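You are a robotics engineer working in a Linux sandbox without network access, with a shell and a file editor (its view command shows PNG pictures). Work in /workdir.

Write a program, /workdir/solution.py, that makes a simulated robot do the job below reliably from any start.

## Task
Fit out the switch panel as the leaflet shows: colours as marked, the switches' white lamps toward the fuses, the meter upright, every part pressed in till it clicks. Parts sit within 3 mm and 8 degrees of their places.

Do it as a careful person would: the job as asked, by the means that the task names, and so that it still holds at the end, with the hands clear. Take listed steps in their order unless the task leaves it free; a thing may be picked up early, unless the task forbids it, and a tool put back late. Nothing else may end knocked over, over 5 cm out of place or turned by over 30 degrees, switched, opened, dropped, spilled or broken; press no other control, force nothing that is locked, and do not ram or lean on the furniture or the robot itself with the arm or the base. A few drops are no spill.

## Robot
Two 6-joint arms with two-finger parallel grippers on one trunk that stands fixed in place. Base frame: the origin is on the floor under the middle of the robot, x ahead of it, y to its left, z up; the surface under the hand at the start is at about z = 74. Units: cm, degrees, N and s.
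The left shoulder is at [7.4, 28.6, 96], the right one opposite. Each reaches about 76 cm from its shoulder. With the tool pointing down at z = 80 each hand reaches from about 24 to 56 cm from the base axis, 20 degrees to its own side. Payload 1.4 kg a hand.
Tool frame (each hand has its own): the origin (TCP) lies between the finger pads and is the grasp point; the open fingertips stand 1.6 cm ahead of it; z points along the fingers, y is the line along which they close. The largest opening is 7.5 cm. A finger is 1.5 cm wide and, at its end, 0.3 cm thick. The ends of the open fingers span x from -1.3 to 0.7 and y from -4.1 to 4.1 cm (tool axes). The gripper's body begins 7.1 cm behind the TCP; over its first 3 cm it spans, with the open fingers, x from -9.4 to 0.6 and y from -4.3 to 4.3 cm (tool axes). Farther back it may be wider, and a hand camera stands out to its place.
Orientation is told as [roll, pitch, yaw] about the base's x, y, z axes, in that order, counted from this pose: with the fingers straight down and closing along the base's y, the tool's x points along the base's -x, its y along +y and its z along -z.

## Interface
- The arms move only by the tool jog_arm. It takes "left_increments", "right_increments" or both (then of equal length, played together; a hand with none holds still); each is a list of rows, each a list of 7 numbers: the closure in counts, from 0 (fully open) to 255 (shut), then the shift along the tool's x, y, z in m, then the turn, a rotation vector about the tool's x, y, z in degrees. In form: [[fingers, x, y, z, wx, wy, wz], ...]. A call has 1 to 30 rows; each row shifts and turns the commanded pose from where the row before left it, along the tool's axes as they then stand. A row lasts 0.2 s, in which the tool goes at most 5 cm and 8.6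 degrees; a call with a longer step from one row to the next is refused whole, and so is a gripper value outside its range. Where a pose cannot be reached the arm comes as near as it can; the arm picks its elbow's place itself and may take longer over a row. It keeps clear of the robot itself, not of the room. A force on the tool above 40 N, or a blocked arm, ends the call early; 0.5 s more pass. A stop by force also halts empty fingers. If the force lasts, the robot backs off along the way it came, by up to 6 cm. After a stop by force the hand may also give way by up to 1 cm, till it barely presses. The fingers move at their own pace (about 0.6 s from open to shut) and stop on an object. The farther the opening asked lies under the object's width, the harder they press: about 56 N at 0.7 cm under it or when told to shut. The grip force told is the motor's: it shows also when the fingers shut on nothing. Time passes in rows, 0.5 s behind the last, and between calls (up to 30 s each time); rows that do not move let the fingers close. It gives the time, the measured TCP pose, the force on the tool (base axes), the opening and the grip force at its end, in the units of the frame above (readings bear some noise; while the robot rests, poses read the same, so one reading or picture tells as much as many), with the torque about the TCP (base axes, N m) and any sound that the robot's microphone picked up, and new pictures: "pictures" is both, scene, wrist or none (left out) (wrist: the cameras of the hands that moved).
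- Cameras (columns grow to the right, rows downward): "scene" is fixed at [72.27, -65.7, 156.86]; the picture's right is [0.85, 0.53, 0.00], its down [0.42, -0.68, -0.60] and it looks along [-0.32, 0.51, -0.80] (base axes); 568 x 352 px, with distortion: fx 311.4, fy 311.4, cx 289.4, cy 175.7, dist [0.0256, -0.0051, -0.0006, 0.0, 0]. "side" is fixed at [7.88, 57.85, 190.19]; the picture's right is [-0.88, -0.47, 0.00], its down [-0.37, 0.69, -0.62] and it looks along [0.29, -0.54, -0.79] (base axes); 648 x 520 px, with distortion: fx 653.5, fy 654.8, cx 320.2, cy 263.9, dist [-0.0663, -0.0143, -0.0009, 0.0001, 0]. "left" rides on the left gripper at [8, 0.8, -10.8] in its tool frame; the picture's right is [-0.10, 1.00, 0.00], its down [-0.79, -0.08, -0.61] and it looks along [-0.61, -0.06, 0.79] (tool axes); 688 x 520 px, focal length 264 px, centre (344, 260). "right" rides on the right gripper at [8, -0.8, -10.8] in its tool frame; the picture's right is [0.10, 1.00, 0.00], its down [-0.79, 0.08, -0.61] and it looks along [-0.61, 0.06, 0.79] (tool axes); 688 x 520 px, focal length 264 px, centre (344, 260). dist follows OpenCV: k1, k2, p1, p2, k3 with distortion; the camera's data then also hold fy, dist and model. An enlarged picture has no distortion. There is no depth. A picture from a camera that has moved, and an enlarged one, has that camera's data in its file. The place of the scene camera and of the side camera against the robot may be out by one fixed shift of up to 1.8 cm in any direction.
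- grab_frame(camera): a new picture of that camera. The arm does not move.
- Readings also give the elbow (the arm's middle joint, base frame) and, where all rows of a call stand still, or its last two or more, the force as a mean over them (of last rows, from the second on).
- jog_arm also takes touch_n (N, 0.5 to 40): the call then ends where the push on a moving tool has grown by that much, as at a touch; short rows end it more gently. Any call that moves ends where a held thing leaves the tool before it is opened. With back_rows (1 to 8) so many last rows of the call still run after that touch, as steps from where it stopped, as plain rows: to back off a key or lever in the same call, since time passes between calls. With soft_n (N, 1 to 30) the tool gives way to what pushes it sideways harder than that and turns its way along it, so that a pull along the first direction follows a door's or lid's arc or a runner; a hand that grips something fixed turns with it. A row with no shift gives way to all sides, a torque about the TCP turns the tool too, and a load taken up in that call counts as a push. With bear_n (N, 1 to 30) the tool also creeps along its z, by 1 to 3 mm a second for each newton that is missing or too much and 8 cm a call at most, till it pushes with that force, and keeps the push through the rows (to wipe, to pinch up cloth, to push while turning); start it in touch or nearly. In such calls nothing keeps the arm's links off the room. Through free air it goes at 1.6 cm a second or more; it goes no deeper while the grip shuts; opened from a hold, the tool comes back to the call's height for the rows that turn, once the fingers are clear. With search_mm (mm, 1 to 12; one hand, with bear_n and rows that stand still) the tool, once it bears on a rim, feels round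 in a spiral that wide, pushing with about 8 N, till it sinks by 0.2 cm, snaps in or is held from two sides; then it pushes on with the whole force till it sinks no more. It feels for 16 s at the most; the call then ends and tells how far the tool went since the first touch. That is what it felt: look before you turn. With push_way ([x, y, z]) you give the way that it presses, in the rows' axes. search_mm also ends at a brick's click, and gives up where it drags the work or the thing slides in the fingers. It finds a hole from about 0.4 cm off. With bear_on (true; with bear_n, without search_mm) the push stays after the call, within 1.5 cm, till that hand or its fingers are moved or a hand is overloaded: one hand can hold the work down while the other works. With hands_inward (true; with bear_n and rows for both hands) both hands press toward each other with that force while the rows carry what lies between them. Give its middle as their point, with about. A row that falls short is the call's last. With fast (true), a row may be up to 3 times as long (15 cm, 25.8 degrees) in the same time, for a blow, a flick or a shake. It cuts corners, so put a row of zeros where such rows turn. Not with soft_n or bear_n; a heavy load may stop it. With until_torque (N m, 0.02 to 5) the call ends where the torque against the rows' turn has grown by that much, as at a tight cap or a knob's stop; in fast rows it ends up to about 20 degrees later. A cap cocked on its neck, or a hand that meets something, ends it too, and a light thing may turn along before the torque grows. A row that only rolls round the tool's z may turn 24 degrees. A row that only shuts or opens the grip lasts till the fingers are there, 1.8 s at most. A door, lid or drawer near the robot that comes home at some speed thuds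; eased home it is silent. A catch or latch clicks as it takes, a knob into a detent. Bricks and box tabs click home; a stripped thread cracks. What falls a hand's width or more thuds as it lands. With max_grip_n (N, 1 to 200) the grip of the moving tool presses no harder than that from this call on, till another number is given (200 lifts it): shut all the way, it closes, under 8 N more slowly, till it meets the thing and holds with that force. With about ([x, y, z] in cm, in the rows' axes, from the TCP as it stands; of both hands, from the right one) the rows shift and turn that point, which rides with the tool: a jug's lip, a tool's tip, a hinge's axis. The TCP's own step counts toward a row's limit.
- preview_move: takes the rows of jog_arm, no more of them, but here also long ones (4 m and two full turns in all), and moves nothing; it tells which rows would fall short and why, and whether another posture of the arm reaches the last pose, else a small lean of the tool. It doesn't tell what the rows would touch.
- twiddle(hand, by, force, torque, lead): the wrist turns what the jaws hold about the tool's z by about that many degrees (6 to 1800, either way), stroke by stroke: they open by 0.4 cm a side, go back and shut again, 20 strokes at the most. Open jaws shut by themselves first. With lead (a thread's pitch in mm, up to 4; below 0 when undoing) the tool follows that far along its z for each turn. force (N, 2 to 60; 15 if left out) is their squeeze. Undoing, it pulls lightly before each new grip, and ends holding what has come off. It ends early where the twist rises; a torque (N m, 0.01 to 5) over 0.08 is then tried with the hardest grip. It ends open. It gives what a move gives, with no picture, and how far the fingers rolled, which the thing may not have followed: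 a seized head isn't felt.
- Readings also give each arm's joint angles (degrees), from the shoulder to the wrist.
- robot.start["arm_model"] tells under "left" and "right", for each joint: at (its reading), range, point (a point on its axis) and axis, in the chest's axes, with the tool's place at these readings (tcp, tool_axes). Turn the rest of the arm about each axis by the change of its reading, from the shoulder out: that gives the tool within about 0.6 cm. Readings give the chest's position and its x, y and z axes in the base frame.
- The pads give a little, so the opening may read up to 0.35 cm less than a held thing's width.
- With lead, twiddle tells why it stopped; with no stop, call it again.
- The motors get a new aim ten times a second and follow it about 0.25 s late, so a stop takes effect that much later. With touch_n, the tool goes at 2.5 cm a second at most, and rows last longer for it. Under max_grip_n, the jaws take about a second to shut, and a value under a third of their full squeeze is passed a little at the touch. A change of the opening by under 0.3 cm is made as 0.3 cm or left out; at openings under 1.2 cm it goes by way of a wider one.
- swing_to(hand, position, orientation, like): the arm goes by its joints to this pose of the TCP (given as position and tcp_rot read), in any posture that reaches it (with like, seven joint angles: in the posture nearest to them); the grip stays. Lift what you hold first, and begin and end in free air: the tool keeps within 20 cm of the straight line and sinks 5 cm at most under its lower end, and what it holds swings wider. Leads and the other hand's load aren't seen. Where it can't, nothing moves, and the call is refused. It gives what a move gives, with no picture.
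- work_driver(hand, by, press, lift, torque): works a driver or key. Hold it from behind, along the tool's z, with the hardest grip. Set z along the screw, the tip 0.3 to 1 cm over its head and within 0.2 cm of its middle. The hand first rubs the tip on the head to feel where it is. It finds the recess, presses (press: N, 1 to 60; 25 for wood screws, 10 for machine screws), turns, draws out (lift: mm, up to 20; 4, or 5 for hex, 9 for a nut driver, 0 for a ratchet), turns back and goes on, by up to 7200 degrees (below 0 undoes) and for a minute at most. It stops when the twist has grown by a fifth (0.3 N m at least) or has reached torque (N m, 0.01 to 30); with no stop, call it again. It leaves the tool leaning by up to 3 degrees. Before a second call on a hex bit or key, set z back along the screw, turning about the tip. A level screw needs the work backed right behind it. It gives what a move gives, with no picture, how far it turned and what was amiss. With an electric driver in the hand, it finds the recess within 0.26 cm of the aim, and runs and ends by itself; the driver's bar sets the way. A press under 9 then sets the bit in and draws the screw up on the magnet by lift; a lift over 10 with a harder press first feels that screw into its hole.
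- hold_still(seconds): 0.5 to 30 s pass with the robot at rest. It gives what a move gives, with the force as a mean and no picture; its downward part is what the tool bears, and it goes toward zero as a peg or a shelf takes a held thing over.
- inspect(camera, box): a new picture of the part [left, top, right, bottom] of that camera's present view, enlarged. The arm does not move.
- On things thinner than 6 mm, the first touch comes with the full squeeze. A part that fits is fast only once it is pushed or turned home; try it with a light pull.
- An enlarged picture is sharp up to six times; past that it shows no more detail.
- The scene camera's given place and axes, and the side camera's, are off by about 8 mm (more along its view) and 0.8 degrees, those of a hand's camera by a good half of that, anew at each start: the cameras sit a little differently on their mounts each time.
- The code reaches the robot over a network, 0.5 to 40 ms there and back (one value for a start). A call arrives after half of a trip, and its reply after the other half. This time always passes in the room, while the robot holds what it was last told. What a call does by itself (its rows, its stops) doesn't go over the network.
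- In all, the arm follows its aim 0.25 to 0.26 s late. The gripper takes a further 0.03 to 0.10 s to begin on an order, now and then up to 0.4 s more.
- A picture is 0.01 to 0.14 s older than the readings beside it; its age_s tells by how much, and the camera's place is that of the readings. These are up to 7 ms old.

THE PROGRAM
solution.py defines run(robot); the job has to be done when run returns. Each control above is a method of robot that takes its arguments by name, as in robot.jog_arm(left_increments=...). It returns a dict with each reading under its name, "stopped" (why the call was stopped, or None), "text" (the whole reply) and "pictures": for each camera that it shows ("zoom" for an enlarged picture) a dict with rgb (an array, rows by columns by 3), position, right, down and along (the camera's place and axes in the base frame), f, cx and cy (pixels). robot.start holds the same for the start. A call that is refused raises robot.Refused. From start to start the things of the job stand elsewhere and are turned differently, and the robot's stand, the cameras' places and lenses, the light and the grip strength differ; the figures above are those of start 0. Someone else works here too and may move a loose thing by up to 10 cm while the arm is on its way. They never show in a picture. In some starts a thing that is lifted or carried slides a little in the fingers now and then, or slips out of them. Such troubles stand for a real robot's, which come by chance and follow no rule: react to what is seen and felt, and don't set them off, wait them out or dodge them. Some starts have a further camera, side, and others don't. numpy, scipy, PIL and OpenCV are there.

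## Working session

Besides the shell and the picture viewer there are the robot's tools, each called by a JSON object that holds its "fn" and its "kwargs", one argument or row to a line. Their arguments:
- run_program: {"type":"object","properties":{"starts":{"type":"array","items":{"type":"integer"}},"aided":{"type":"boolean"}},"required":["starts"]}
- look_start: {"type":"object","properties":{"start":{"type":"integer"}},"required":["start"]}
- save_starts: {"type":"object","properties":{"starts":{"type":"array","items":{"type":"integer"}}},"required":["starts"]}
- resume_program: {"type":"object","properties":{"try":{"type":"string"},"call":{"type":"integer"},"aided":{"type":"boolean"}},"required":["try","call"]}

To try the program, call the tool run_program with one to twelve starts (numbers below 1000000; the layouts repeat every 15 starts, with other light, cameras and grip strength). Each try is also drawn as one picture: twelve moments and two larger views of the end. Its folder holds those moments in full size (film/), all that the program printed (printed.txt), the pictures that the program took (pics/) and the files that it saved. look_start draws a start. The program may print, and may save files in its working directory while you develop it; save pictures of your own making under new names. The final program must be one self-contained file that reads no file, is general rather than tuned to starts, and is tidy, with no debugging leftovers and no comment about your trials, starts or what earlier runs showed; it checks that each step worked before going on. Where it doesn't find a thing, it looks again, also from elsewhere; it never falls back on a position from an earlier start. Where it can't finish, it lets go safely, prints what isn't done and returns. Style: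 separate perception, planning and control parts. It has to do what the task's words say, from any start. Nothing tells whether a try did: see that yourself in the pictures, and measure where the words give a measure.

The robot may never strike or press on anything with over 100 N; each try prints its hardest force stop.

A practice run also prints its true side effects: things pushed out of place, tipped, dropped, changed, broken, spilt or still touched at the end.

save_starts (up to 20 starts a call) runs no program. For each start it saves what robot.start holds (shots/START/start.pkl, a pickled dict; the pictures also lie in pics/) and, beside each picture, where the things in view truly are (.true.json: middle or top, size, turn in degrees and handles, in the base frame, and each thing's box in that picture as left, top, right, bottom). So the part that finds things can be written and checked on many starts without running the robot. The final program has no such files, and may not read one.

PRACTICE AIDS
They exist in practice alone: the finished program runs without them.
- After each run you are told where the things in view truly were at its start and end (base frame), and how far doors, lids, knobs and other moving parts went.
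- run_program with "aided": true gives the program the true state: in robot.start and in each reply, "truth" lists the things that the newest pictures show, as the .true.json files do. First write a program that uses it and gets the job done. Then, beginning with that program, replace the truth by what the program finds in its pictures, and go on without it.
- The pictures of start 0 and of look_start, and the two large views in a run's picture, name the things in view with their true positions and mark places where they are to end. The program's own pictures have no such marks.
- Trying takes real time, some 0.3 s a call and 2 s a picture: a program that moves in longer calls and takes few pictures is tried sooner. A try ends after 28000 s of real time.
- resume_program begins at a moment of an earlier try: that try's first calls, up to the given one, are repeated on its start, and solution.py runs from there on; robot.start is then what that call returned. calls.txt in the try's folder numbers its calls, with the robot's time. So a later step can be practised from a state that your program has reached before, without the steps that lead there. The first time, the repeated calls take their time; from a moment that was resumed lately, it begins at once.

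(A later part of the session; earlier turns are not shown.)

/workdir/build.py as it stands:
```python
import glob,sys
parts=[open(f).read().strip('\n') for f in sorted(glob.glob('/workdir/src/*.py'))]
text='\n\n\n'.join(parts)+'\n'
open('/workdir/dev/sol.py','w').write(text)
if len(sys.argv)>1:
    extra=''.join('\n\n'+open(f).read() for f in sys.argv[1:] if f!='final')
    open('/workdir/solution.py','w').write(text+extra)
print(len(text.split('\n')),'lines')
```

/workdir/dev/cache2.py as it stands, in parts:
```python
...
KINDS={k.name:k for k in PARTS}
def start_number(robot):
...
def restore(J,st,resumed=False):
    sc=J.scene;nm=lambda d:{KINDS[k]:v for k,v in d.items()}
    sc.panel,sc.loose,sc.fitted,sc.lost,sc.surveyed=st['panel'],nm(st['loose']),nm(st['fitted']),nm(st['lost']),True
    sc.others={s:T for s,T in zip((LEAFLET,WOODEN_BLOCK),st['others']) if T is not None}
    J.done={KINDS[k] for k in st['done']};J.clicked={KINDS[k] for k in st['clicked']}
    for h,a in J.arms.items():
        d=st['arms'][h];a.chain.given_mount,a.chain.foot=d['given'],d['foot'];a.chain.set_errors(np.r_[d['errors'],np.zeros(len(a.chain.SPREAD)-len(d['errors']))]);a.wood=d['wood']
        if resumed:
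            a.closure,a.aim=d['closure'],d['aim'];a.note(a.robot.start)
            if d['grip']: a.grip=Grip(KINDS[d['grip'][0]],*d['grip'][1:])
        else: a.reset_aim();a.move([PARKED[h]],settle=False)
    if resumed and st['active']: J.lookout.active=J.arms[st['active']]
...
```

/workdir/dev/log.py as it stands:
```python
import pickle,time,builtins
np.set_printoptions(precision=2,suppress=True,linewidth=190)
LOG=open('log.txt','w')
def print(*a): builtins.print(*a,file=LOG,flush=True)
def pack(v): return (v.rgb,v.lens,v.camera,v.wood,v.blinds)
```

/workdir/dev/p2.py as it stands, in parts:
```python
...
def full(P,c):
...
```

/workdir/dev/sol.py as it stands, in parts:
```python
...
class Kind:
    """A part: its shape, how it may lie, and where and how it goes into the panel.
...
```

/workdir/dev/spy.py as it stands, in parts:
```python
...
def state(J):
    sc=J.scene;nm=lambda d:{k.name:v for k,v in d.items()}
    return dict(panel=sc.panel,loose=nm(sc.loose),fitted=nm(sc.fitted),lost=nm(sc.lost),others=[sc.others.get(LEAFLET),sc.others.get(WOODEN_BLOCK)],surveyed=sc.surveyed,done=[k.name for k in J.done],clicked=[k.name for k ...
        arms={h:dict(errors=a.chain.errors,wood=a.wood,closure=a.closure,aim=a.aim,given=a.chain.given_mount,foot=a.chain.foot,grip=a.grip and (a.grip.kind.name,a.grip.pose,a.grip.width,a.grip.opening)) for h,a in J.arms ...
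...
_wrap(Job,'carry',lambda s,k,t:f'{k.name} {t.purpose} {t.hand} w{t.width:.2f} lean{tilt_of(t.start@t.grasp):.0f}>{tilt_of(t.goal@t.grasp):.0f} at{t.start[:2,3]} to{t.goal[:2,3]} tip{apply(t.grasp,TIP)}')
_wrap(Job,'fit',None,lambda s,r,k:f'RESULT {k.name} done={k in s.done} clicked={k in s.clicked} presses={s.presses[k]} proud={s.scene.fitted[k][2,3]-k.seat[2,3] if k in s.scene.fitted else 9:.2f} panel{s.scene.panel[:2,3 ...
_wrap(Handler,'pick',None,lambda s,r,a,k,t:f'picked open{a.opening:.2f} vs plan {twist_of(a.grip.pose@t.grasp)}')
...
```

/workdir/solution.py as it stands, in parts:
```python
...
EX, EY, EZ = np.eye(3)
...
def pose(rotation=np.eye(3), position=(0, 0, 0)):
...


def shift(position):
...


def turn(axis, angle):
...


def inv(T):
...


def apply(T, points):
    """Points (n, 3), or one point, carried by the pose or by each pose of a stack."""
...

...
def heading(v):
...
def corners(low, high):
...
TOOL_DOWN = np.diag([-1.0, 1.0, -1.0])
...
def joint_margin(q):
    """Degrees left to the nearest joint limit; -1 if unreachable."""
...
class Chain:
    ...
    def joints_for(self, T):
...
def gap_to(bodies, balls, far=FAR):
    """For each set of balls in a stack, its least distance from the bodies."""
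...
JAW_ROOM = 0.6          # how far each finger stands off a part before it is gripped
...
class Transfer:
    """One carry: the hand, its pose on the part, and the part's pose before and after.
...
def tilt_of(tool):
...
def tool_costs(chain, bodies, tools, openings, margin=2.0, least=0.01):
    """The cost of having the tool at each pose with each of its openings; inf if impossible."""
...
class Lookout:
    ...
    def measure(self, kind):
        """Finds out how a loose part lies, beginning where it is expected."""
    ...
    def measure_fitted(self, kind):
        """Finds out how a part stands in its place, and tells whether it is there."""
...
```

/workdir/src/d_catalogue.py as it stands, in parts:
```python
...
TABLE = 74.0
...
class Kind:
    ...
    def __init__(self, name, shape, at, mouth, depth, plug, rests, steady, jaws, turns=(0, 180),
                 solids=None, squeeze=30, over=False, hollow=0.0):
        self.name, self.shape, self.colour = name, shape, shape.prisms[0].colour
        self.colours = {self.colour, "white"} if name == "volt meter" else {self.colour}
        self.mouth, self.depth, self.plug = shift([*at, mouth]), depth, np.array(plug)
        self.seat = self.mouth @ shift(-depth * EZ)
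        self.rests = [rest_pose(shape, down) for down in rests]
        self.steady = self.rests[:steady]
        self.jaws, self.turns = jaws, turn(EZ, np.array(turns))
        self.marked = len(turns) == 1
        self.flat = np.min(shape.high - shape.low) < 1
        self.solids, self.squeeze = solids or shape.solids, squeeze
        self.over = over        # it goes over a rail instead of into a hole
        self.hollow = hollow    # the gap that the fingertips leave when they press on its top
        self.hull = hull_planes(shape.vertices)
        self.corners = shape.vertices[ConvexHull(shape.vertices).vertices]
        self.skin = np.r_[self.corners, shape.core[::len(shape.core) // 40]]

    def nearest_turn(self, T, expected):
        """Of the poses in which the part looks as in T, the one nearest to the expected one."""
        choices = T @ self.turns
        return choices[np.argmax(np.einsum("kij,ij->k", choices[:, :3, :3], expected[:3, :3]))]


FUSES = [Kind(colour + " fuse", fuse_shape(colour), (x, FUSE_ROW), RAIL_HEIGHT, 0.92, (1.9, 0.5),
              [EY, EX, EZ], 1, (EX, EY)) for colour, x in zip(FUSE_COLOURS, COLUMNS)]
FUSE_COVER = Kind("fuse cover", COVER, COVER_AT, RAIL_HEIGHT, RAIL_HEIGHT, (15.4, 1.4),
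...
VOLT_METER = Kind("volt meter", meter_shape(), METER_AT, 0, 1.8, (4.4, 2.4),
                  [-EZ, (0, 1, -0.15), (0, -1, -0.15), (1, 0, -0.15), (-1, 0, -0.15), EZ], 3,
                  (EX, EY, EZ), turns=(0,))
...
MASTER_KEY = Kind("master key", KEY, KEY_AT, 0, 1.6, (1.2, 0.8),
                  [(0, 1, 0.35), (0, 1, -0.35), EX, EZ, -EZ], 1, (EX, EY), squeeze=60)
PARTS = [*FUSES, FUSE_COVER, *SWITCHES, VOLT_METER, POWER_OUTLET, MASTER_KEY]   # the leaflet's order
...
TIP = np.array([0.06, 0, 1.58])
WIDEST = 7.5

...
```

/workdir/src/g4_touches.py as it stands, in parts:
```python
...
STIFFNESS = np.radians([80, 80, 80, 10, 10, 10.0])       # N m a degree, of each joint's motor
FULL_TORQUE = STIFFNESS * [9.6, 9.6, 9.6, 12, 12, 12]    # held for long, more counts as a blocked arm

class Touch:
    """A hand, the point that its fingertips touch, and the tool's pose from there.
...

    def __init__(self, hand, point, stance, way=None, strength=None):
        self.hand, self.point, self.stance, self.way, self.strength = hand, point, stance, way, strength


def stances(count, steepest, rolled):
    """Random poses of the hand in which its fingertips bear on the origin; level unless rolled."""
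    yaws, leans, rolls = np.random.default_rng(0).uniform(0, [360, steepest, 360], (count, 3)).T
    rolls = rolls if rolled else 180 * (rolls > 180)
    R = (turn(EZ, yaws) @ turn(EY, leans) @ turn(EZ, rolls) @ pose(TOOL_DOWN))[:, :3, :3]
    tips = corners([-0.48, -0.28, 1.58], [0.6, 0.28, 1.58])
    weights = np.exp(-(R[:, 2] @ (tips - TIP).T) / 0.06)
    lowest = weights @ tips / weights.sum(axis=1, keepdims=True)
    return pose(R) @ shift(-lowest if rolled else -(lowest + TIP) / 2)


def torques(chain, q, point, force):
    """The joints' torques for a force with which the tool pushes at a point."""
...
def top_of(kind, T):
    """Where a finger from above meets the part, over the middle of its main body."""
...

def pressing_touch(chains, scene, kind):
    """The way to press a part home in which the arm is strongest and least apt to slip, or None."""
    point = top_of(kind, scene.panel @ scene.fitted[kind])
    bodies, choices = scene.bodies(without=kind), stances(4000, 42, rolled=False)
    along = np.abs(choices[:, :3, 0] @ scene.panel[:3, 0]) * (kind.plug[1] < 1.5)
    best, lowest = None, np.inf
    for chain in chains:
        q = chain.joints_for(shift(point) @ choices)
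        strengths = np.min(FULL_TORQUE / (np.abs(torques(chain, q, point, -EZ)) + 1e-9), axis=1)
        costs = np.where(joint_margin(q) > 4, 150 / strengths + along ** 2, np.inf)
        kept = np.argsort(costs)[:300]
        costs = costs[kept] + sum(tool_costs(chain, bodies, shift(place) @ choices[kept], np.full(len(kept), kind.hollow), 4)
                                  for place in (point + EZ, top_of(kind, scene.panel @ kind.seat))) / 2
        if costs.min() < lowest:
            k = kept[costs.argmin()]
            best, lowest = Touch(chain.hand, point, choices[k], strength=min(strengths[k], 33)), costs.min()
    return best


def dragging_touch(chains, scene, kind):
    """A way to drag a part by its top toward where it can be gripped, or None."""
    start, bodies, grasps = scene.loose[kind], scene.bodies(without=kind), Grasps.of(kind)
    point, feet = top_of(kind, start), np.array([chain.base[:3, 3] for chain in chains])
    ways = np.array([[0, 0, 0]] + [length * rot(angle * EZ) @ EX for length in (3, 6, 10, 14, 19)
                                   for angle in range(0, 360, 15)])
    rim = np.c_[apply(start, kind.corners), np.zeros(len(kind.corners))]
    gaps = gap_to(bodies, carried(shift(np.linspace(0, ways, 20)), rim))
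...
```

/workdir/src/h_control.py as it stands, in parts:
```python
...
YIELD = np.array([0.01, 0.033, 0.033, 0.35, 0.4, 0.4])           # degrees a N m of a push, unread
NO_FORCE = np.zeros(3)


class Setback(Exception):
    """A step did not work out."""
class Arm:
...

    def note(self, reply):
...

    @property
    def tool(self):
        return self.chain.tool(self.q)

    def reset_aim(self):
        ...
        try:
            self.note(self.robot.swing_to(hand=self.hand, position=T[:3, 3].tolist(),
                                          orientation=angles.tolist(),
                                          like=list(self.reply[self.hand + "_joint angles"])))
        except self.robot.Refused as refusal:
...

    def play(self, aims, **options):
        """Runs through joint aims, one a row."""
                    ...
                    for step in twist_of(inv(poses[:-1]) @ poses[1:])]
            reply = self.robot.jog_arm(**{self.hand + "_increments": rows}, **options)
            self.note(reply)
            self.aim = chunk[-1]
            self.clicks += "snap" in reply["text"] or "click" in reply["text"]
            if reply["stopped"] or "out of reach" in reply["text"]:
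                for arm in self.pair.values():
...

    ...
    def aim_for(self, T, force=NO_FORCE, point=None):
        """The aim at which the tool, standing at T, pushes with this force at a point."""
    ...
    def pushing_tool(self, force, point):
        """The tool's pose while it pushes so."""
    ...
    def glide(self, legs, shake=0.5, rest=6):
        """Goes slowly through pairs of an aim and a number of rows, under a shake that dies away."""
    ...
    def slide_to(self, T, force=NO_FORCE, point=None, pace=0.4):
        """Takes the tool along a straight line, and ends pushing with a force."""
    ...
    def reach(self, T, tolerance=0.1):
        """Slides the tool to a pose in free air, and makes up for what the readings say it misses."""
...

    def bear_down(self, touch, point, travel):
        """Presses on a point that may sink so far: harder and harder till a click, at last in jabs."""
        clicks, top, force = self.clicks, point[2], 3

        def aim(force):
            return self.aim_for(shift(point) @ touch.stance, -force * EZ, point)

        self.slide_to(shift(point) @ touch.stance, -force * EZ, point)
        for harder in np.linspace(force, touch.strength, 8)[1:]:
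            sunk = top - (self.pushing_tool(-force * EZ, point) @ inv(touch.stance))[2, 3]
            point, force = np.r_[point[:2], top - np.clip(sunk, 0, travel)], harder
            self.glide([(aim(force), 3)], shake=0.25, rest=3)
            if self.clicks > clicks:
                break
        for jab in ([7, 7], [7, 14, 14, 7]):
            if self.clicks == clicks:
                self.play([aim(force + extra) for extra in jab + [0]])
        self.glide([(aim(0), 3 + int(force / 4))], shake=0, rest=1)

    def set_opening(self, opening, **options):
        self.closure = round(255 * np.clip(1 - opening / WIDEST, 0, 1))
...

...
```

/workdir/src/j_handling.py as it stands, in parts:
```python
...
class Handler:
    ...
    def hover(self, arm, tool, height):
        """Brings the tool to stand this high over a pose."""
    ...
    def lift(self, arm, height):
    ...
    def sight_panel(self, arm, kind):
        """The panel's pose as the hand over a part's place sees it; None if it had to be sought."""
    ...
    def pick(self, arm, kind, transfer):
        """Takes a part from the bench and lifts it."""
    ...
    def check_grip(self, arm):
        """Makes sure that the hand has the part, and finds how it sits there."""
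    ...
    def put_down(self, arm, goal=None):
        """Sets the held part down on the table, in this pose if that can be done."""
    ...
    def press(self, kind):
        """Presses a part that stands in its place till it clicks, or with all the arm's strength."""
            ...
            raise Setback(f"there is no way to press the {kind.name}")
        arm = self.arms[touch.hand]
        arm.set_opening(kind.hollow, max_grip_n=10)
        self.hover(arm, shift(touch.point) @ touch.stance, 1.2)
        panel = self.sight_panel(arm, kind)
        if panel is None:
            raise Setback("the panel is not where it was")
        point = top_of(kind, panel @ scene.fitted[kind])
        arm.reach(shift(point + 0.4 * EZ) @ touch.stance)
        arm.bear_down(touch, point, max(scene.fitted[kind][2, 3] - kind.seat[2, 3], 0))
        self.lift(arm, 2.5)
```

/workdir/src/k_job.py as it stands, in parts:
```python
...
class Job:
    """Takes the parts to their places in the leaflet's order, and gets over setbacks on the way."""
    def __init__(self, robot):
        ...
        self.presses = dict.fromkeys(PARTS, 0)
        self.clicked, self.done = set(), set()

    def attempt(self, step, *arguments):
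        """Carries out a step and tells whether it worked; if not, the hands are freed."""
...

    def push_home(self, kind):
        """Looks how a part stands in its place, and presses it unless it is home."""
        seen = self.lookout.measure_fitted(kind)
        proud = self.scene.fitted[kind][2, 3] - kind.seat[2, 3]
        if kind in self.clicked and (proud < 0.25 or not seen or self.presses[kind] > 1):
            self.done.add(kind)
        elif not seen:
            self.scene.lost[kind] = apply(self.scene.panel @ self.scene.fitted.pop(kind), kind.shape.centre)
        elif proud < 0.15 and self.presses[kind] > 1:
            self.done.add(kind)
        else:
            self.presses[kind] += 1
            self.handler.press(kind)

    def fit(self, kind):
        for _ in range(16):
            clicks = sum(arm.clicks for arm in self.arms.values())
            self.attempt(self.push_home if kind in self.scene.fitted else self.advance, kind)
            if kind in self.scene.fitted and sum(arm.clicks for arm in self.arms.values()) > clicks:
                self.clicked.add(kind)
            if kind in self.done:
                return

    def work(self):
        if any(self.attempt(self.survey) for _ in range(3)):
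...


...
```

```bash
cd /workdir; python3 - <<'E'
import re
def sub(f,a,b,n=1):
    s=open(f).read();assert s.count(a)>=1,(f,a);open(f,'w').write(s.replace(a,b) if n==0 else s.replace(a,b,n))
f='src/d_catalogue.py'
sub(f,"solids=None, squeeze=30, over=False, hollow=0.0):","solids=None, squeeze=30, over=False, hollow=0.0, bite=0.0):")
sub(f,"""        self.hull = hull_planes""","""        self.bite = bite        # a slender part is pressed home in a grip that covers this much of it
        self.hull = hull_planes""")
sub(f,"""
    def nearest_turn(self, T, expected):
        \"\"\"Of the poses in which the part looks as in T, the one nearest to the expected one.\"\"\"
        choices = T @ self.turns
        return choices[np.argmax(np.einsum("kij,ij->k", choices[:, :3, :3], expected[:3, :3]))]
""","")
sub(f,"[EY, EX, EZ], 1, (EX, EY)) for","[EY, EX, EZ], 1, (EX, EY), bite=0.65) for")
sub(f,"1, (EX, EY), squeeze=60)","1, (EX, EY), squeeze=60, bite=1.2)")
f='src/g4_touches.py'
sub(f,"FULL_TORQUE = STIFFNESS * [9.6, 9.6, 9.6, 12, 12, 12]    # held for long, more counts as a blocked arm","FULL_TORQUE = STIFFNESS * [8.4, 8.4, 8.4, 11, 11, 11]    # held for long, more counts as a blocked arm")
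s=open(f).read()
a=s.index("def pressing_touch");b=s.index("def dragging_touch")
s=s[:a]+'''def gripping_stances(panel, bite):
    """Poses of the hand in which its jaws, closing along the panel, reach so far below the origin."""
    R = (pose(panel[:3, :3]) @ turn(EX, np.arange(-36, 43, 1.5))[:, None] @ turn(EZ, np.array([90, 270]))
         @ pose(TOOL_DOWN)).reshape(-1, 4, 4) @ shift(bite / 2 * EZ - TIP)
    return shift(np.outer(-bite - apply(R, FINGERTIP_CORNERS)[..., 2].min(axis=1), EZ)) @ R


def pressing_touch(chains, scene, kind):
    """The way to press a part home in which the arm is strongest and least apt to slip, or None."""
    point, bodies = top_of(kind, scene.panel @ scene.fitted[kind]), scene.bodies(without=kind)
    if kind.bite:
        choices, opening = gripping_stances(scene.panel, kind.bite), np.ptp(kind.corners[:, 0]) + 2 * JAW_ROOM
    else:
        choices, opening = stances(4000, 42, rolled=False), kind.hollow
    along = np.abs(choices[:, :3, 0] @ scene.panel[:3, 0]) * (kind.plug[1] < 1.5)
    best, lowest = None, np.inf
    for chain in chains:
        q = chain.joints_for(shift(point) @ choices)
        strengths = np.min(FULL_TORQUE / (np.abs(torques(chain, q, point, -EZ)) + 1e-9), axis=1)
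        costs = np.where(joint_margin(q) > 4, 150 / strengths + along ** 2, np.inf)
        kept = np.argsort(costs)[:300]
        costs = costs[kept] + sum(tool_costs(chain, bodies, shift(place) @ choices[kept], np.full(len(kept), opening), 4)
                                  for place in (point + EZ, top_of(kind, scene.panel @ kind.seat))) / 2
        if costs.min() < lowest:
            k, lowest = kept[costs.argmin()], costs.min()
            best = Touch(chain.hand, point, choices[k], opening, strength=min(strengths[k], 30))
    return best


'''+s[b:]
open(f,'w').write(s)
sub(f,"""    def __init__(self, hand, point, stance, way=None, strength=None):
        self.hand, self.point, self.stance, self.way, self.strength = hand, point, stance, way, strength""","""    def __init__(self, hand, point, stance, opening=0.0, way=None, strength=None):
        self.hand, self.point, self.stance, self.opening = hand, point, stance, opening
        self.way, self.strength = way, strength""")
sub(f,"""    tips = corners([-0.48, -0.28, 1.58], [0.6, 0.28, 1.58])
    weights = np.exp(-(R[:, 2] @ (tips - TIP).T) / 0.06)
    lowest = weights @ tips / weights""","""    weights = np.exp(-(R[:, 2] @ (FINGERTIP_CORNERS - TIP).T) / 0.06)
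    lowest = weights @ FINGERTIP_CORNERS / weights""")
sub('src/d_catalogue.py',"WIDEST = 7.5","FINGERTIP_CORNERS = corners([-0.48, -0.28, 1.58], [0.6, 0.28, 1.58])       # of the shut hand\nWIDEST = 7.5")
f='src/h_control.py'
sub(f,"""    @property
    def tool(self):""","""    def order(self, control, **arguments):
        \"\"\"Calls one of the robot's controls, and takes in its readings and sounds.\"\"\"
        reply = control(**arguments)
        self.note(reply)
        self.clicks += "snap" in reply["text"] or "click" in reply["text"]
        return reply

    @property
    def tool(self):""")
sub(f,"""            self.note(self.robot.swing_to(hand=self.hand, position=T[:3, 3].tolist(),
                                          orientation=angles.tolist(),
                                          like=list(self.reply[self.hand + "_joint angles"])))""","""            self.order(self.robot.swing_to, hand=self.hand, position=T[:3, 3].tolist(),
                       orientation=angles.tolist(), like=list(self.reply[self.hand + "_joint angles"]))""")
sub(f,"""            reply = self.robot.jog_arm(**{self.hand + "_increments": rows}, **options)
            self.note(reply)
            self.aim = chunk[-1]
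            self.clicks += "snap" in reply["text"] or "click" in reply["text"]
""","""            reply = self.order(self.robot.jog_arm, **{self.hand + "_increments": rows}, **options)
            self.aim = chunk[-1]
""")
s=open(f).read()
a=s.index("    def bear_down");b=s.index("    def set_opening")
s=s[:a]+'''    def bear_down(self, touch, point, travel):
        """Presses on a point that may sink so far: harder and harder till a click, at last in jabs."""
        clicks, top, force = self.clicks, point[2], 3

        def aim(force):
            return self.aim_for(shift(point) @ touch.stance, -force * EZ, point)

        self.slide_to(shift(point) @ touch.stance, -force * EZ, point)
        for harder in np.linspace(force, touch.strength, 5)[1:]:
            sunk = top - (self.pushing_tool(-force * EZ, point) @ inv(touch.stance))[2, 3]
            point, force = np.r_[point[:2], top - np.clip(sunk, 0, travel)], harder
            self.glide([(aim(force), 4)], shake=0.25, rest=3)
            if self.clicks > clicks:
                break
        for jab in JABS:
            if self.clicks == clicks:
                self.play([aim(force + extra) for extra in (jab, jab, 0, 0)], fast=True)
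        self.glide([(aim(0), 3 + int(force / 4))], shake=0, rest=1)

'''+s[b:]
s=s.replace("NO_FORCE = np.zeros(3)\n","NO_FORCE = np.zeros(3)\nJABS = (6, 12, 18)                                               # N, on top of a steady push\n")
open(f,'w').write(s)
f='src/j_handling.py'
s=open(f).read()
a=s.index("        arm = self.arms[touch.hand]\n        arm.set_opening(kind.hollow")
s=s[:a]+'''        arm = self.arms[touch.hand]
        arm.set_opening(touch.opening, max_grip_n=10)
        self.hover(arm, shift(touch.point) @ touch.stance, 1.0 + kind.bite)
        panel = self.sight_panel(arm, kind)
        if panel is None:
            raise Setback("the panel is not where it was")
        point = top_of(kind, panel @ scene.fitted[kind])
        arm.reach(shift(point + (0 if kind.bite else 0.4) * EZ) @ touch.stance)
        try:
            if kind.bite:
                arm.set_opening(0, max_grip_n=60)
                if abs(arm.opening - np.ptp(kind.corners[:, 0])) > 0.5:
                    raise Setback(f"the jaws do not close on the {kind.name}")
                touch.stance = shift(-point) @ arm.tool
            arm.bear_down(touch, point, max(scene.fitted[kind][2, 3] - kind.seat[2, 3], 0))
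        finally:
            if kind.bite:
                arm.set_opening(touch.opening)
        self.lift(arm, 2.5)
'''
open(f,'w').write(s)
E
cat > dev/y5.py <<'E'
def grip_test(J,k,skew):
    L,H,sc=J.lookout,J.handler,J.scene;L.measure(k);T=sc.loose[k];c=apply(T,[0,0,.95]);best=None
    for ch in J.chains:
        for flip in (0,180):
            tool=shift([*c[:2],TABLE+.05])@turn(EZ,heading(T[:3,0])-90+skew+flip)@pose(TOOL_DOWN)@shift(-TIP);m=joint_margin(ch.joints_for(tool))
            if best is None or m>best[0]: best=m,ch,tool
    m,ch,tool=best;arm=J.arms[ch.hand];print('GRIPTEST',k.name,skew,m)
    H.pick(arm,k,Transfer('fetch',ch.hand,inv(T)@tool,1.9,3.7,T,T))
    for i in range(2):
        arm.play([arm.aim+(-1)**j*np.array([3,0,0,0,0,3]) for j in range(10)]+[arm.aim]*3);H.check_grip(arm);print('  open',arm.opening,arm.reply[arm.hand+'_finger_force'])
    H.put_down(arm,T)
def jab_test(J,hand,x,y):
    L,H,sc=J.lookout,J.handler,J.scene;arm=J.arms[hand];ch=arm.chain;point=np.array([x,y,TABLE])
    choices=stances(4000,42,False);q=ch.joints_for(shift(point)@choices);st=np.min(FULL_TORQUE/(np.abs(torques(ch,q,point,-EZ))+1e-9),axis=1)
    cost=np.where(joint_margin(q)>4,150/st,np.inf)+tool_costs(ch,sc.bodies(),shift(point+EZ)@choices,np.zeros(4000),4);k=cost.argmin();S=choices[k];F=st[k]
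    arm.set_opening(0,max_grip_n=10);H.hover(arm,shift(point)@S,1.2);aim=lambda f:arm.aim_for(shift(point)@S,-f*EZ,point)
    print('JABTEST',F,tilt_of(S))
    for extra,n in ((6,2),(12,2),(18,2),(6,12),(12,12),(18,1),(24,1)):
        try:
            if np.abs(arm.aim-aim(F)).max()>1:
                arm.slide_to(shift(point)@S,-3*EZ,point);arm.glide([(aim(F),12)],shake=.25,rest=3);print('  steady',arm.reply[hand+'_ft_force'],arm.aim-arm.q)
            arm.play([aim(F+extra)]*n+[aim(F)]*2,fast=True);print('  jab ok',extra,n,arm.reply[hand+'_ft_force'],arm.aim-arm.q,apply(arm.tool,TIP))
        except Setback as e: print('  jab stop',extra,n,e,apply(arm.tool,TIP))
    arm.glide([(aim(0),10)]);H.lift(arm,3)
def _work(J):
    J.attempt(J.survey);s=start_number(J.arms['left'].robot)
    ks=sorted(FUSES,key=lambda k:J.scene.loose[k][0,3])
    if s==0:
        for skew in (90,65,45,25): J.attempt(grip_test,J,ks[0],skew)
        free=[(x,y) for x in (55,56,57,58) for y in range(20,40) if gap_to(J.scene.bodies(),np.array([[x,y,75,0.]]))>5.5]
        J.attempt(jab_test,J,'left',*free[-1])
    for k in ks[:2]+([VOLT_METER,MASTER_KEY] if s==4 else [MASTER_KEY]):
        if CALLS[0]<330: J.fit(k)
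    return []
Job.work=_work
E
python3 - <<'E'
f='/workdir/src/k_job.py';s=open(f).read()
a=s.index("    def push_home");b=s.index("    def work")
s=s[:a]+'''    def push_home(self, kind):
        """Looks how a part stands in its place, and presses it unless it is home."""
        if not self.lookout.measure_fitted(kind):
            self.scene.lost[kind] = apply(self.scene.panel @ self.scene.fitted.pop(kind), kind.shape.centre)
        elif self.scene.fitted[kind][2, 3] - kind.seat[2, 3] < 0.12 and self.presses[kind] > 1:
            self.done.add(kind)
        else:
            self.presses[kind] += 1
            self.handler.press(kind)

    def fit(self, kind):
        for _ in range(16):
            clicks = sum(arm.clicks for arm in self.arms.values())
            self.attempt(self.push_home if kind in self.scene.fitted else self.advance, kind)
            if kind in self.scene.fitted and sum(arm.clicks for arm in self.arms.values()) > clicks:
                self.scene.fitted[kind] = kind.seat
                self.done.add(kind)
            if kind in self.done:
                return

'''+s[b:]
s=s.replace("self.clicked, self.done = set(), set()","self.done = set()")
open(f,'w').write(s)
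for f in ('/workdir/dev/spy.py','/workdir/dev/cache2.py'):
    s=open(f).read()
    s=s.replace("clicked=[k.name for k in J.clicked],","").replace(" clicked={k in s.clicked}","").replace(";J.clicked={KINDS[k] for k in st['clicked']}","")
    open(f,'w').write(s)
E
python3 build.py dev/log.py dev/spy.py dev/cache2.py dev/y5.py; python3 -c "import ast;ast.parse(open('solution.py').read())"
```

```text
2528 lines
```

{"fn": "run_program", "kwargs": {
  "starts": [0,4,5]
}}

```text
start 0: the program ran to its end; ended at 705 s after 316 calls; force stops 0; side effects: none; picture: runs/026_start0/film.png
truly, at the start (base frame, cm): yellow panel switch middle [40.3, 19.5, 75.2], turned -166.0 degrees; orange panel fuse middle [60.8, -14.7, 74.2], turned 112.0 degrees; blue panel switch middle [34.3, -2.0, 75.2], turned 66.0 degrees; red panel fuse middle [66.6, -45.4, 74.2], turned 127.0 degrees; green panel switch middle [49.9, 25.4, 75.2], turned 95.0 degrees; blue panel fuse middle [47.5, -31.6, 74.2], turned 180.0 degrees; red panel switch middle [63.3, 0.7, 75.2], turned -47.0 degrees; yellow panel fuse middle [29.2, -27.2, 74.2], turned -131.0 degrees; volt meter middle [36.2, -38.8, 75.4], turned 109.0 degrees; round power outlet middle [46.8, -46.1, 75.5], turned -113.0 degrees; master key middle [53.5, -32.0, 74.9], turned -1.0 degrees; fuse cover middle [65.6, 18.2, 75.2], turned -97.0 degrees; switch panel middle [48.5, -10.0, 76.4], turned -90.0 degrees; fuse block middle [57.5, -36.2, 74.8], turned -90.0 degrees
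truly, at the end (base frame, cm): yellow panel switch middle [40.3, 19.5, 75.2], turned -166.0 degrees; orange panel fuse middle [60.8, -14.7, 74.2], turned 112.0 degrees; blue panel switch middle [34.3, -2.0, 75.2], turned 66.0 degrees; red panel fuse middle [66.6, -45.4, 74.2], turned 127.0 degrees; green panel switch middle [49.9, 25.4, 75.2], turned 95.0 degrees; blue panel fuse middle [52.5, -7.5, 78.8], turned 89.0 degrees; red panel switch middle [63.3, 0.7, 75.2], turned -47.0 degrees; yellow panel fuse middle [52.5, -11.5, 78.8], turned 89.0 degrees; volt meter middle [36.2, -38.8, 75.4], turned 109.0 degrees; round power outlet middle [46.8, -46.1, 75.5], turned -113.0 degrees; master key middle [46.5, -15.8, 78.1], turned 90.0 degrees; fuse cover middle [65.6, 18.2, 75.2], turned -97.0 degrees; switch panel middle [48.5, -10.0, 76.4], turned -90.0 degrees; fuse block middle [57.5, -36.2, 74.8], turned -90.0 degrees; panel leaflet middle [80.9, -11.7, 87.3], turned -93.0 degrees

start 4: the program ran to its end; ended at 811 s after 361 calls; force stops 0; side effects: none; picture: runs/026_start4/film.png
truly, at the start (base frame, cm): yellow panel switch middle [33.3, 17.5, 75.2], turned -158.0 degrees; orange panel fuse middle [53.8, -33.8, 74.2], turned 161.0 degrees; blue panel switch middle [70.3, 35.8, 75.2], turned -164.0 degrees; red panel fuse middle [51.0, -24.6, 74.2], turned -85.0 degrees; green panel switch middle [56.4, 26.0, 75.2], turned -107.0 degrees; blue panel fuse middle [75.3, -29.1, 74.2], turned -145.0 degrees; red panel switch middle [43.7, 29.0, 75.2], turned 136.0 degrees; yellow panel fuse middle [70.2, -20.4, 74.2], turned 34.0 degrees; volt meter middle [65.4, -1.8, 75.4], turned -129.0 degrees; round power outlet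 middle [41.1, -2.7, 75.5], turned 147.0 degrees; master key middle [61.8, -39.7, 74.9], turned -40.0 degrees; fuse cover middle [70.0, 15.8, 75.2], turned 96.0 degrees; switch panel middle [53.5, 5.0, 76.4], turned -90.0 degrees
truly, at the end (base frame, cm): yellow panel switch middle [33.3, 17.5, 75.2], turned -158.0 degrees; orange panel fuse middle [57.4, 15.5, 78.8], turned 90.0 degrees; blue panel switch middle [70.3, 35.8, 75.2], turned -164.0 degrees; red panel fuse middle [57.5, 11.5, 78.8], turned 92.0 degrees; green panel switch middle [56.4, 26.0, 75.2], turned -107.0 degrees; blue panel fuse middle [75.3, -29.1, 74.2], turned -145.0 degrees; red panel switch middle [43.7, 29.0, 75.2], turned 136.0 degrees; yellow panel fuse middle [70.2, -20.4, 74.2], turned 34.0 degrees; volt meter middle [57.1, -3.8, 77.5], turned -90.0 degrees; round power outlet middle [41.1, -2.7, 75.5], turned 147.0 degrees; master key middle [51.5, -0.8, 78.1], turned 90.0 degrees; fuse cover middle [70.0, 15.8, 75.2], turned 96.0 degrees; switch panel middle [53.5, 5.0, 76.4], turned -90.0 degrees; fuse block middle [62.5, -21.2, 74.8], turned -90.0 degrees; panel leaflet middle [86.8, 7.6, 87.3], turned -92.0 degrees

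start 5: the program ran to its end; ended at 678 s after 292 calls; force stops 0; side effects: none; picture: runs/026_start5/film.png
truly, at the start (base frame, cm): yellow panel switch middle [36.2, 30.2, 75.2], turned -84.0 degrees; orange panel fuse middle [36.8, -14.9, 74.2], turned 42.0 degrees; blue panel switch middle [47.4, 36.1, 75.2], turned -45.0 degrees; red panel fuse middle [57.1, 13.3, 74.2], turned -82.0 degrees; green panel switch middle [62.1, 24.6, 75.2], turned 60.0 degrees; blue panel fuse middle [35.5, 11.5, 74.2], turned 28.0 degrees; red panel switch middle [62.4, 11.7, 75.2], turned 146.0 degrees; yellow panel fuse middle [77.2, -15.2, 74.2], turned -108.0 degrees; volt meter middle [32.8, -3.5, 75.4], turned -125.0 degrees; round power outlet middle [43.9, -29.1, 75.5], turned -79.0 degrees; master key middle [61.4, -1.8, 74.9], turned -55.0 degrees; fuse cover middle [60.5, 44.0, 75.2], turned 119.0 degrees; switch panel middle [48.5, 10.0, 76.4], turned -90.0 degrees
truly, at the end (base frame, cm): yellow panel switch middle [36.2, 30.2, 75.2], turned -84.0 degrees; orange panel fuse middle [52.2, 20.6, 78.8], turned 91.0 degrees; blue panel switch middle [47.4, 36.1, 75.2], turned -45.0 degrees; red panel fuse middle [57.1, 13.3, 74.2], turned -82.0 degrees; green panel switch middle [62.1, 24.6, 75.2], turned 60.0 degrees; blue panel fuse middle [52.3, 12.6, 78.8], turned 91.0 degrees; red panel switch middle [62.4, 11.7, 75.2], turned 146.0 degrees; yellow panel fuse middle [77.2, -15.2, 74.2], turned -108.0 degrees; volt meter middle [32.8, -3.5, 75.4], turned -125.0 degrees; round power outlet middle [43.9, -29.1, 75.5], turned -79.0 degrees; master key middle [46.4, 4.3, 78.1], turned 90.0 degrees; fuse cover middle [60.5,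 44.0, 75.2], turned 119.0 degrees; switch panel middle [48.3, 10.1, 76.4], turned -89.0 degrees; fuse block middle [57.5, -16.2, 74.8], turned -90.0 degrees; panel leaflet middle [80.4, 9.7, 87.3], turned -84.0 degrees
```

```bash
cd /workdir
for s in 0; do grep -E "GRIPTEST|open|JABTEST|steady|jab|press |RESULT|Setback|TEXT|picked|held" runs/026_start$s/log.txt | cut -c1-220; done
```

```text
GRIPTEST yellow fuse 90 38.51410711602236
   f3 held_ yellow fuse su0.38 sh1.00 in0.9 [-1.04 -0.6   0.33  0.06 -0.03 -0.02] 
   -> picked open1.81 vs plan [ 1.04  0.78 -0.61  0.26  0.01  0.04]
   f4 held_ yellow fuse su0.41 sh0.98 in0.9 [-0.41  0.02 -0.26  0.02  0.03  0.  ] 
  open 1.81 25.4
   f5 held_ yellow fuse su0.42 sh0.99 in0.9 [-0.19  0.08 -0.03  0.    0.    0.  ] 
  open 1.81 26.5
   f6 held_ yellow fuse su0.37 sh0.98 in0.9 [-0.13  0.11  0.5  -0.03 -0.05 -0.  ] 
GRIPTEST yellow fuse 65 40.74711748568694
   f10 held_ yellow fuse su0.52 sh0.99 in1.0 [ -0.69 -24.75   1.5    0.39  -0.02   0.01] 
   -> picked open2.30 vs plan [ 0.99  1.41  0.25  0.17 -0.06 -0.09]
   f11 held_ yellow fuse su0.52 sh0.98 in1.0 [-0.04  0.05 -0.21  0.    0.    0.  ] 
  open 2.3 27.7
   f12 held_ yellow fuse su0.53 sh0.97 in1.0 [ 0.04  0.07  0.05 -0.    0.   -0.  ] 
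  open 2.3 27.8
GRIPTEST yellow fuse 45 41.87481226562542
   f16 held_ yellow fuse su0.24 sh0.27 in1.0 [-0.33  0.34  0.02  0.11 -0.06  0.11] UNSURE
   -> picked open2.42 vs plan [ -0.13   0.3  -45.     0.21   0.04  -0.03]
   f17 held_ yellow fuse su0.25 sh0.24 in1.0 [ 0.7   0.35  0.02  0.11 -0.02  0.08] UNSURE
  open 2.42 28.0
   f18 held_ yellow fuse su0.26 sh0.22 in1.0 [ 1.67 -0.63  0.23  0.12  0.06  0.03] UNSURE
  open 2.42 27.7
GRIPTEST yellow fuse 25 35.87486367000918
   f23 held_ yellow fuse su0.70 sh0.98 in0.8 [-0.18 -2.87 -0.72  0.05  0.14 -0.95] 
   -> picked open1.82 vs plan [ -0.69  -0.25 -27.87  -0.83   0.01   0.12]
   f24 held_ yellow fuse su0.70 sh1.00 in0.8 [-0.16  0.   -0.07  0.    0.02 -0.01] 
  open 1.82 25.6
   f25 held_ yellow fuse su0.70 sh1.00 in0.8 [-0.05  0.01 -0.04 -0.    0.01 -0.01] 
  open 1.82 25.6
   f26 held_ yellow fuse su0.60 sh1.00 in0.8 [-0.16 -0.01 -0.05  0.    0.01 -0.01] 
[187s c95 r244 p11] STEP jab_test <<run_path>.Job object at 0x7f326bdd2900> left 58 39
JABTEST 23.29714314956011 14.230044200591324
  steady [1.9, 0.2, 21.6] [-0.    8.03  4.08  2.75  0.09 -0.05]
  jab ok 6 2 [3.8, -0.2, 21.1] [ 0.04  8.05  3.87  2.72  0.07 -0.05] [57.88 39.01 73.25]
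   TEXT ['stopped in row 4 (left hand): the arm was blocked (hand on something outside); the commanded pose is now the measured one']
  jab stop 12 2 stopped in row 4 (left hand): the arm was blocked (hand on something outside); the commanded pose is now the measured one [58.47 39.15 74.16]
  steady [-4.1, -0.2, 21.2] [-0.04  8.15  3.91  2.58  0.07 -0.05]
   TEXT ['stopped in row 3 (left hand): the arm was blocked (hand on something outside); the commanded pose is now the measured one']
  jab stop 18 2 stopped in row 3 (left hand): the arm was blocked (hand on something outside); the commanded pose is now the measured one [58.3  39.15 74.08]
  steady [3.0, -0.2, 22.2] [0.04 7.92 4.08 2.16 0.18 0.05]
  jab ok 6 12 [1.1, -0.3, 22.0] [0.02 8.35 3.32 2.79 0.18 0.05] [57.71 39.03 73.26]
   TEXT ['stopped in row 4 (left hand): the arm was blocked (hand on something outside); the commanded pose is now the measured one']
  jab stop 12 12 stopped in row 4 (left hand): the arm was blocked (hand on something outside); the commanded pose is now the measured one [58.05 39.11 74.11]
  steady [1.1, 0.2, 21.1] [-0.05  7.94  4.27  2.84  0.07 -0.05]
  jab ok 18 1 [-2.3, -1.0, 20.7] [0.12 8.45 3.28 3.54 0.08 0.05] [58.09 38.96 73.35]
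  jab ok 24 1 [0.2, 1.1, 22.7] [0.13 8.67 2.54 4.24 0.08 0.05] [58.07 38.96 73.24]
   f30 held_ yellow fuse su0.75 sh0.98 in0.9 [ 2.58  0.45  0.22  0.01 -0.05  0.01] 
   -> picked open1.79 vs plan [-0.43 -2.62  0.26  0.14 -0.04 -0.03]
   f31 held_ yellow fuse su-0.23 sh0.91 in0.9 [ 0.4   0.    0.24  0.01  0.01 -0.  ] 
   TEXT ['heard: snap']
   press right lean11 str25 top79.98 travel0.34 clicks1 3:79.28 8:79.23 14:79.04
   -> RESULT yellow fuse done=True presses=1 proud=0.00 panel[47.59 -9.75] -89.6
   f39 held_ blue fuse su0.29 sh0.97 in0.9 [-2.21 -0.49  0.    0.03 -0.12 -0.06] 
   -> picked open1.79 vs plan [-0.    2.37 -0.49  0.07 -0.02 -0.15]
   f40 held_ blue fuse su0.27 sh0.97 in0.9 [-0.88 -0.13  0.25  0.   -0.03 -0.01] 
   f44 held_ blue fuse su0.73 sh1.00 in0.9 [ 1.83 -0.43  0.22  0.04 -0.04 -0.05] 
   -> picked open1.79 vs plan [ 0.05 -1.78 -0.48  0.09 -0.03  0.05]
   f45 held_ blue fuse su0.05 sh0.77 in0.9 [ 1.15 -0.15  0.28 -0.    0.   -0.  ] 
   TEXT ['heard: snap', 'stopped in row 4 (right hand): the arm was blocked (hand on something outside); the commanded pose is now the measured one']
   press right lean15 str24 top80.06 travel0.41 clicks1 3:79.38 8:79.34 13:79.30 19:79.10
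Setback: stopped in row 4 (right hand): the arm was blocked (hand on something outside); the commanded pose is now the measured one
   -> RESULT blue fuse done=True presses=1 proud=0.00 panel[47.59 -9.72] -89.6
   f53 held_ master key su0.74 sh1.00 in0.9 [-14.38   0.81   0.75  -0.11  -0.37   0.06] 
   -> picked open3.68 vs plan [ 1.75 -1.54  1.9   0.    0.09  0.25]
   f54 held_ master key su0.63 sh1.00 in0.9 [ 1.41  1.38  0.26 -0.1   0.1   0.04] 
   f58 held_ master key su0.83 sh1.00 in0.9 [ 1.55 -0.49 -0.55  0.   -0.02  0.03] 
   -> picked open1.10 vs plan [-0.34  2.1  -0.65 -0.06 -0.01 -0.06]
   f59 held_ master key su0.87 sh1.00 in0.9 [-0.08  0.04 -0.55 -0.01  0.05 -0.02] 
   f64 held_ master key su0.85 sh0.98 in0.9 [-0.36  0.24 -0.3  -0.02  0.01  0.  ] 
   -> picked open2.90 vs plan [ 0.21  0.16  0.32 -0.21  0.01  0.29]
   f65 held_ master key su0.28 sh0.89 in0.9 [-0.17  0.12 -0.13 -0.    0.02  0.01] 
   TEXT ['heard: snap']
   press right lean1 str29 top80.94 travel0.99 clicks1 3:79.58 9:79.16 16:79.07
   -> RESULT master key done=True presses=1 proud=0.00 panel[47.56 -9.74] -89.8
```

```bash
cd /workdir; for s in 4 5; do echo == $s; grep -E "carry|drag|press |RESULT|Setback|TEXT|enter|END" runs/026_start$s/log.txt | cut -c1-200; done
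```

```text
== 4
[12s c6 r15 p4] carry red fuse turn right w1.88 lean0>0 at[ 53.1  -24.55] to[34.77  1.56] tip[0.   0.16 1.31]
[58s c27 r66 p5] carry red fuse fit left w1.88 lean33>57 at[34.84  1.78] to[58.44 11.51] tip[ 0.   -0.08  1.49]
   -> enter [-1.  1.] depth0.73 rel[-0.81 -0.72 -0.03  0.11 -0.16 -0.81] lean53
   TEXT ['stopped in row 3 (left hand): the arm was blocked (hand on something outside); the commanded pose is now the measured one']
   press left lean25 str21 top79.80 travel0.15 clicks0 3:79.07 8:79.12 12:79.10 17:79.13
Setback: stopped in row 3 (left hand): the arm was blocked (hand on something outside); the commanded pose is now the measured one
   TEXT ['heard: snap']
   press left lean27 str21 top79.73 travel0.12 clicks1 3:79.13 8:79.21
   -> RESULT red fuse done=True presses=2 proud=0.00 panel[54.56  5.03] -89.6
[214s c96 r277 p12] carry orange fuse fit right w1.88 lean18>72 at[ 54.59 -34.77] to[58.49 15.56] tip[0.   0.   1.66]
Setback: the orange fuse sits badly in the hand
[282s c128 r370 p15] carry orange fuse fit right w1.88 lean18>72 at[ 37.94 -28.11] to[58.37 15.39] tip[0.   0.   1.66]
Setback: the orange fuse sits badly in the hand
[356s c164 r477 p20] carry orange fuse fit right w1.88 lean18>72 at[ 37.96 -28.22] to[58.34 15.45] tip[0.   0.   1.66]
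Setback: the orange fuse sits badly in the hand
[413s c191 r562 p24] carry orange fuse turn right w1.88 lean0>0 at[ 38.08 -28.29] to[33.44  0.23] tip[0.   0.16 1.13]
[452s c210 r615 p26] carry orange fuse fit left w1.88 lean33>57 at[33.18  0.02] to[58.26 15.51] tip[ 0.   -0.08  1.49]
   -> enter [-1.  1.] depth0.64 rel[-0.79 -1.07 -0.58  0.13 -0.25 -0.72] lean54
   TEXT ['heard: snap']
   press left lean22 str22 top79.83 travel0.17 clicks1 3:79.47 8:79.50 12:79.55
   -> RESULT orange fuse done=True presses=1 proud=0.00 panel[54.54  5.03] -89.6
[549s c251 r752 p35] carry volt meter fit right w3.00 lean54>54 at[66.78 -1.84] to[58.2  -3.74] tip[-0.4   0.    2.13]
   -> enter [-1. -1.] depth0.74 rel[ 0.92 -1.4  -0.02 -0.06  0.07 -0.8 ] lean52
   TEXT ['stopped in row 4 (right hand): the arm was blocked (hand on something outside); the commanded pose is now the measured one']
   press right lean28 str21 top79.65 travel0.92 clicks0 3:79.95 8:79.88 12:79.84 17:79.74
Setback: stopped in row 4 (right hand): the arm was blocked (hand on something outside); the commanded pose is now the measured one
   TEXT ['stopped in row 7 (right hand): the arm was blocked (hand on something outside); the commanded pose is now the measured one']
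   press right lean28 str21 top78.89 travel0.13 clicks0 3:79.16 8:79.16 12:79.11 17:79.09
Setback: stopped in row 7 (right hand): the arm was blocked (hand on something outside); the commanded pose is now the measured one
   -> RESULT volt meter done=True presses=2 proud=0.11 panel[54.37  4.98] -89.6
[696s c315 r950 p44] carry master key fit right w2.95 lean38>72 at[ 64.16 -38.45] to[52.41 -0.83] tip[0.   0.   2.84]
   -> enter [1. 1.] depth0.56 rel[-3.01  0.98 -0.16 -0.2   0.14 -0.64] lean68
   TEXT ['heard: snap']
   press right lean22 str22 top80.90 travel0.96 clicks1 3:79.28 8:79.21 13:79.13 18:78.98
   -> RESULT master key done=True presses=1 proud=0.00 panel[54.39  5.02] -89.6
[811s c361 r1100 p46] END
== 5
[13s c6 r18 p4] carry blue fuse turn left w1.88 lean0>0 at[34.05 11.96] to[33.4  21.09] tip[0.   0.16 1.13]
[54s c25 r68 p6] carry blue fuse fit left w1.88 lean33>57 at[33.29 21.08] to[51.46 12.22] tip[ 0.   -0.08  1.49]
   -> enter [-1.  1.] depth0.59 rel[-0.78 -0.73 -0.05  0.03 -0.28 -0.66] lean53
   TEXT ['heard: snap']
   press left lean7 str25 top80.02 travel0.37 clicks1 3:79.27 9:79.16 14:79.08
   -> RESULT blue fuse done=True presses=1 proud=0.00 panel[47.44  9.74] -89.9
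[149s c65 r193 p9] carry orange fuse fit right w1.88 lean18>72 at[ 34.98 -14.49] to[51.43 20.24] tip[0.   0.   1.66]
Setback: the orange fuse sits badly in the hand
[255s c109 r360 p16] carry orange fuse fit right w1.88 lean18>72 at[ 33.87 -27.99] to[51.3  20.16] tip[0.   0.   1.66]
Setback: the orange fuse sits badly in the hand
[311s c137 r431 p19] carry orange fuse fit right w1.88 lean18>72 at[ 34.06 -27.88] to[51.27 20.14] tip[0.   0.   1.66]
Setback: the orange fuse sits badly in the hand
[365s c164 r514 p23] carry orange fuse turn right w1.88 lean0>0 at[ 33.88 -27.9 ] to[33.77  7.56] tip[0.   0.16 1.31]
[413s c185 r577 p25] carry orange fuse fit left w1.88 lean21>69 at[33.91  7.71] to[51.26 20.17] tip[0.   0.   1.66]
   -> enter [-1.  1.] depth0.59 rel[-3.94 -0.31 -0.16  0.12 -0.27 -0.68] lean69
   TEXT ['heard: snap']
   press left lean3 str27 top79.97 travel0.35 clicks1 3:79.31 9:79.25
   -> RESULT orange fuse done=True presses=1 proud=0.00 panel[47.32  9.81] -89.5
[519s c227 r714 p31] carry master key turn right w1.17 lean38>38 at[61.85 -1.31] to[33.15 20.63] tip[0.   0.74 0.33]
[571s c249 r777 p33] carry master key fit left w2.95 lean38>72 at[32.82 20.23] to[45.37  3.99] tip[0.   0.   2.84]
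   -> enter [1. 1.] depth0.53 rel[-3.09  0.63  0.29  0.16  0.22 -0.6 ] lean69
   TEXT ['heard: snap']
   press left lean4 str26 top80.92 travel1.02 clicks1 3:79.51 9:79.11 14:78.96 20:78.76
   -> RESULT master key done=True presses=1 proud=0.00 panel[47.3   9.79] -89.5
[678s c292 r938 p35] END
```

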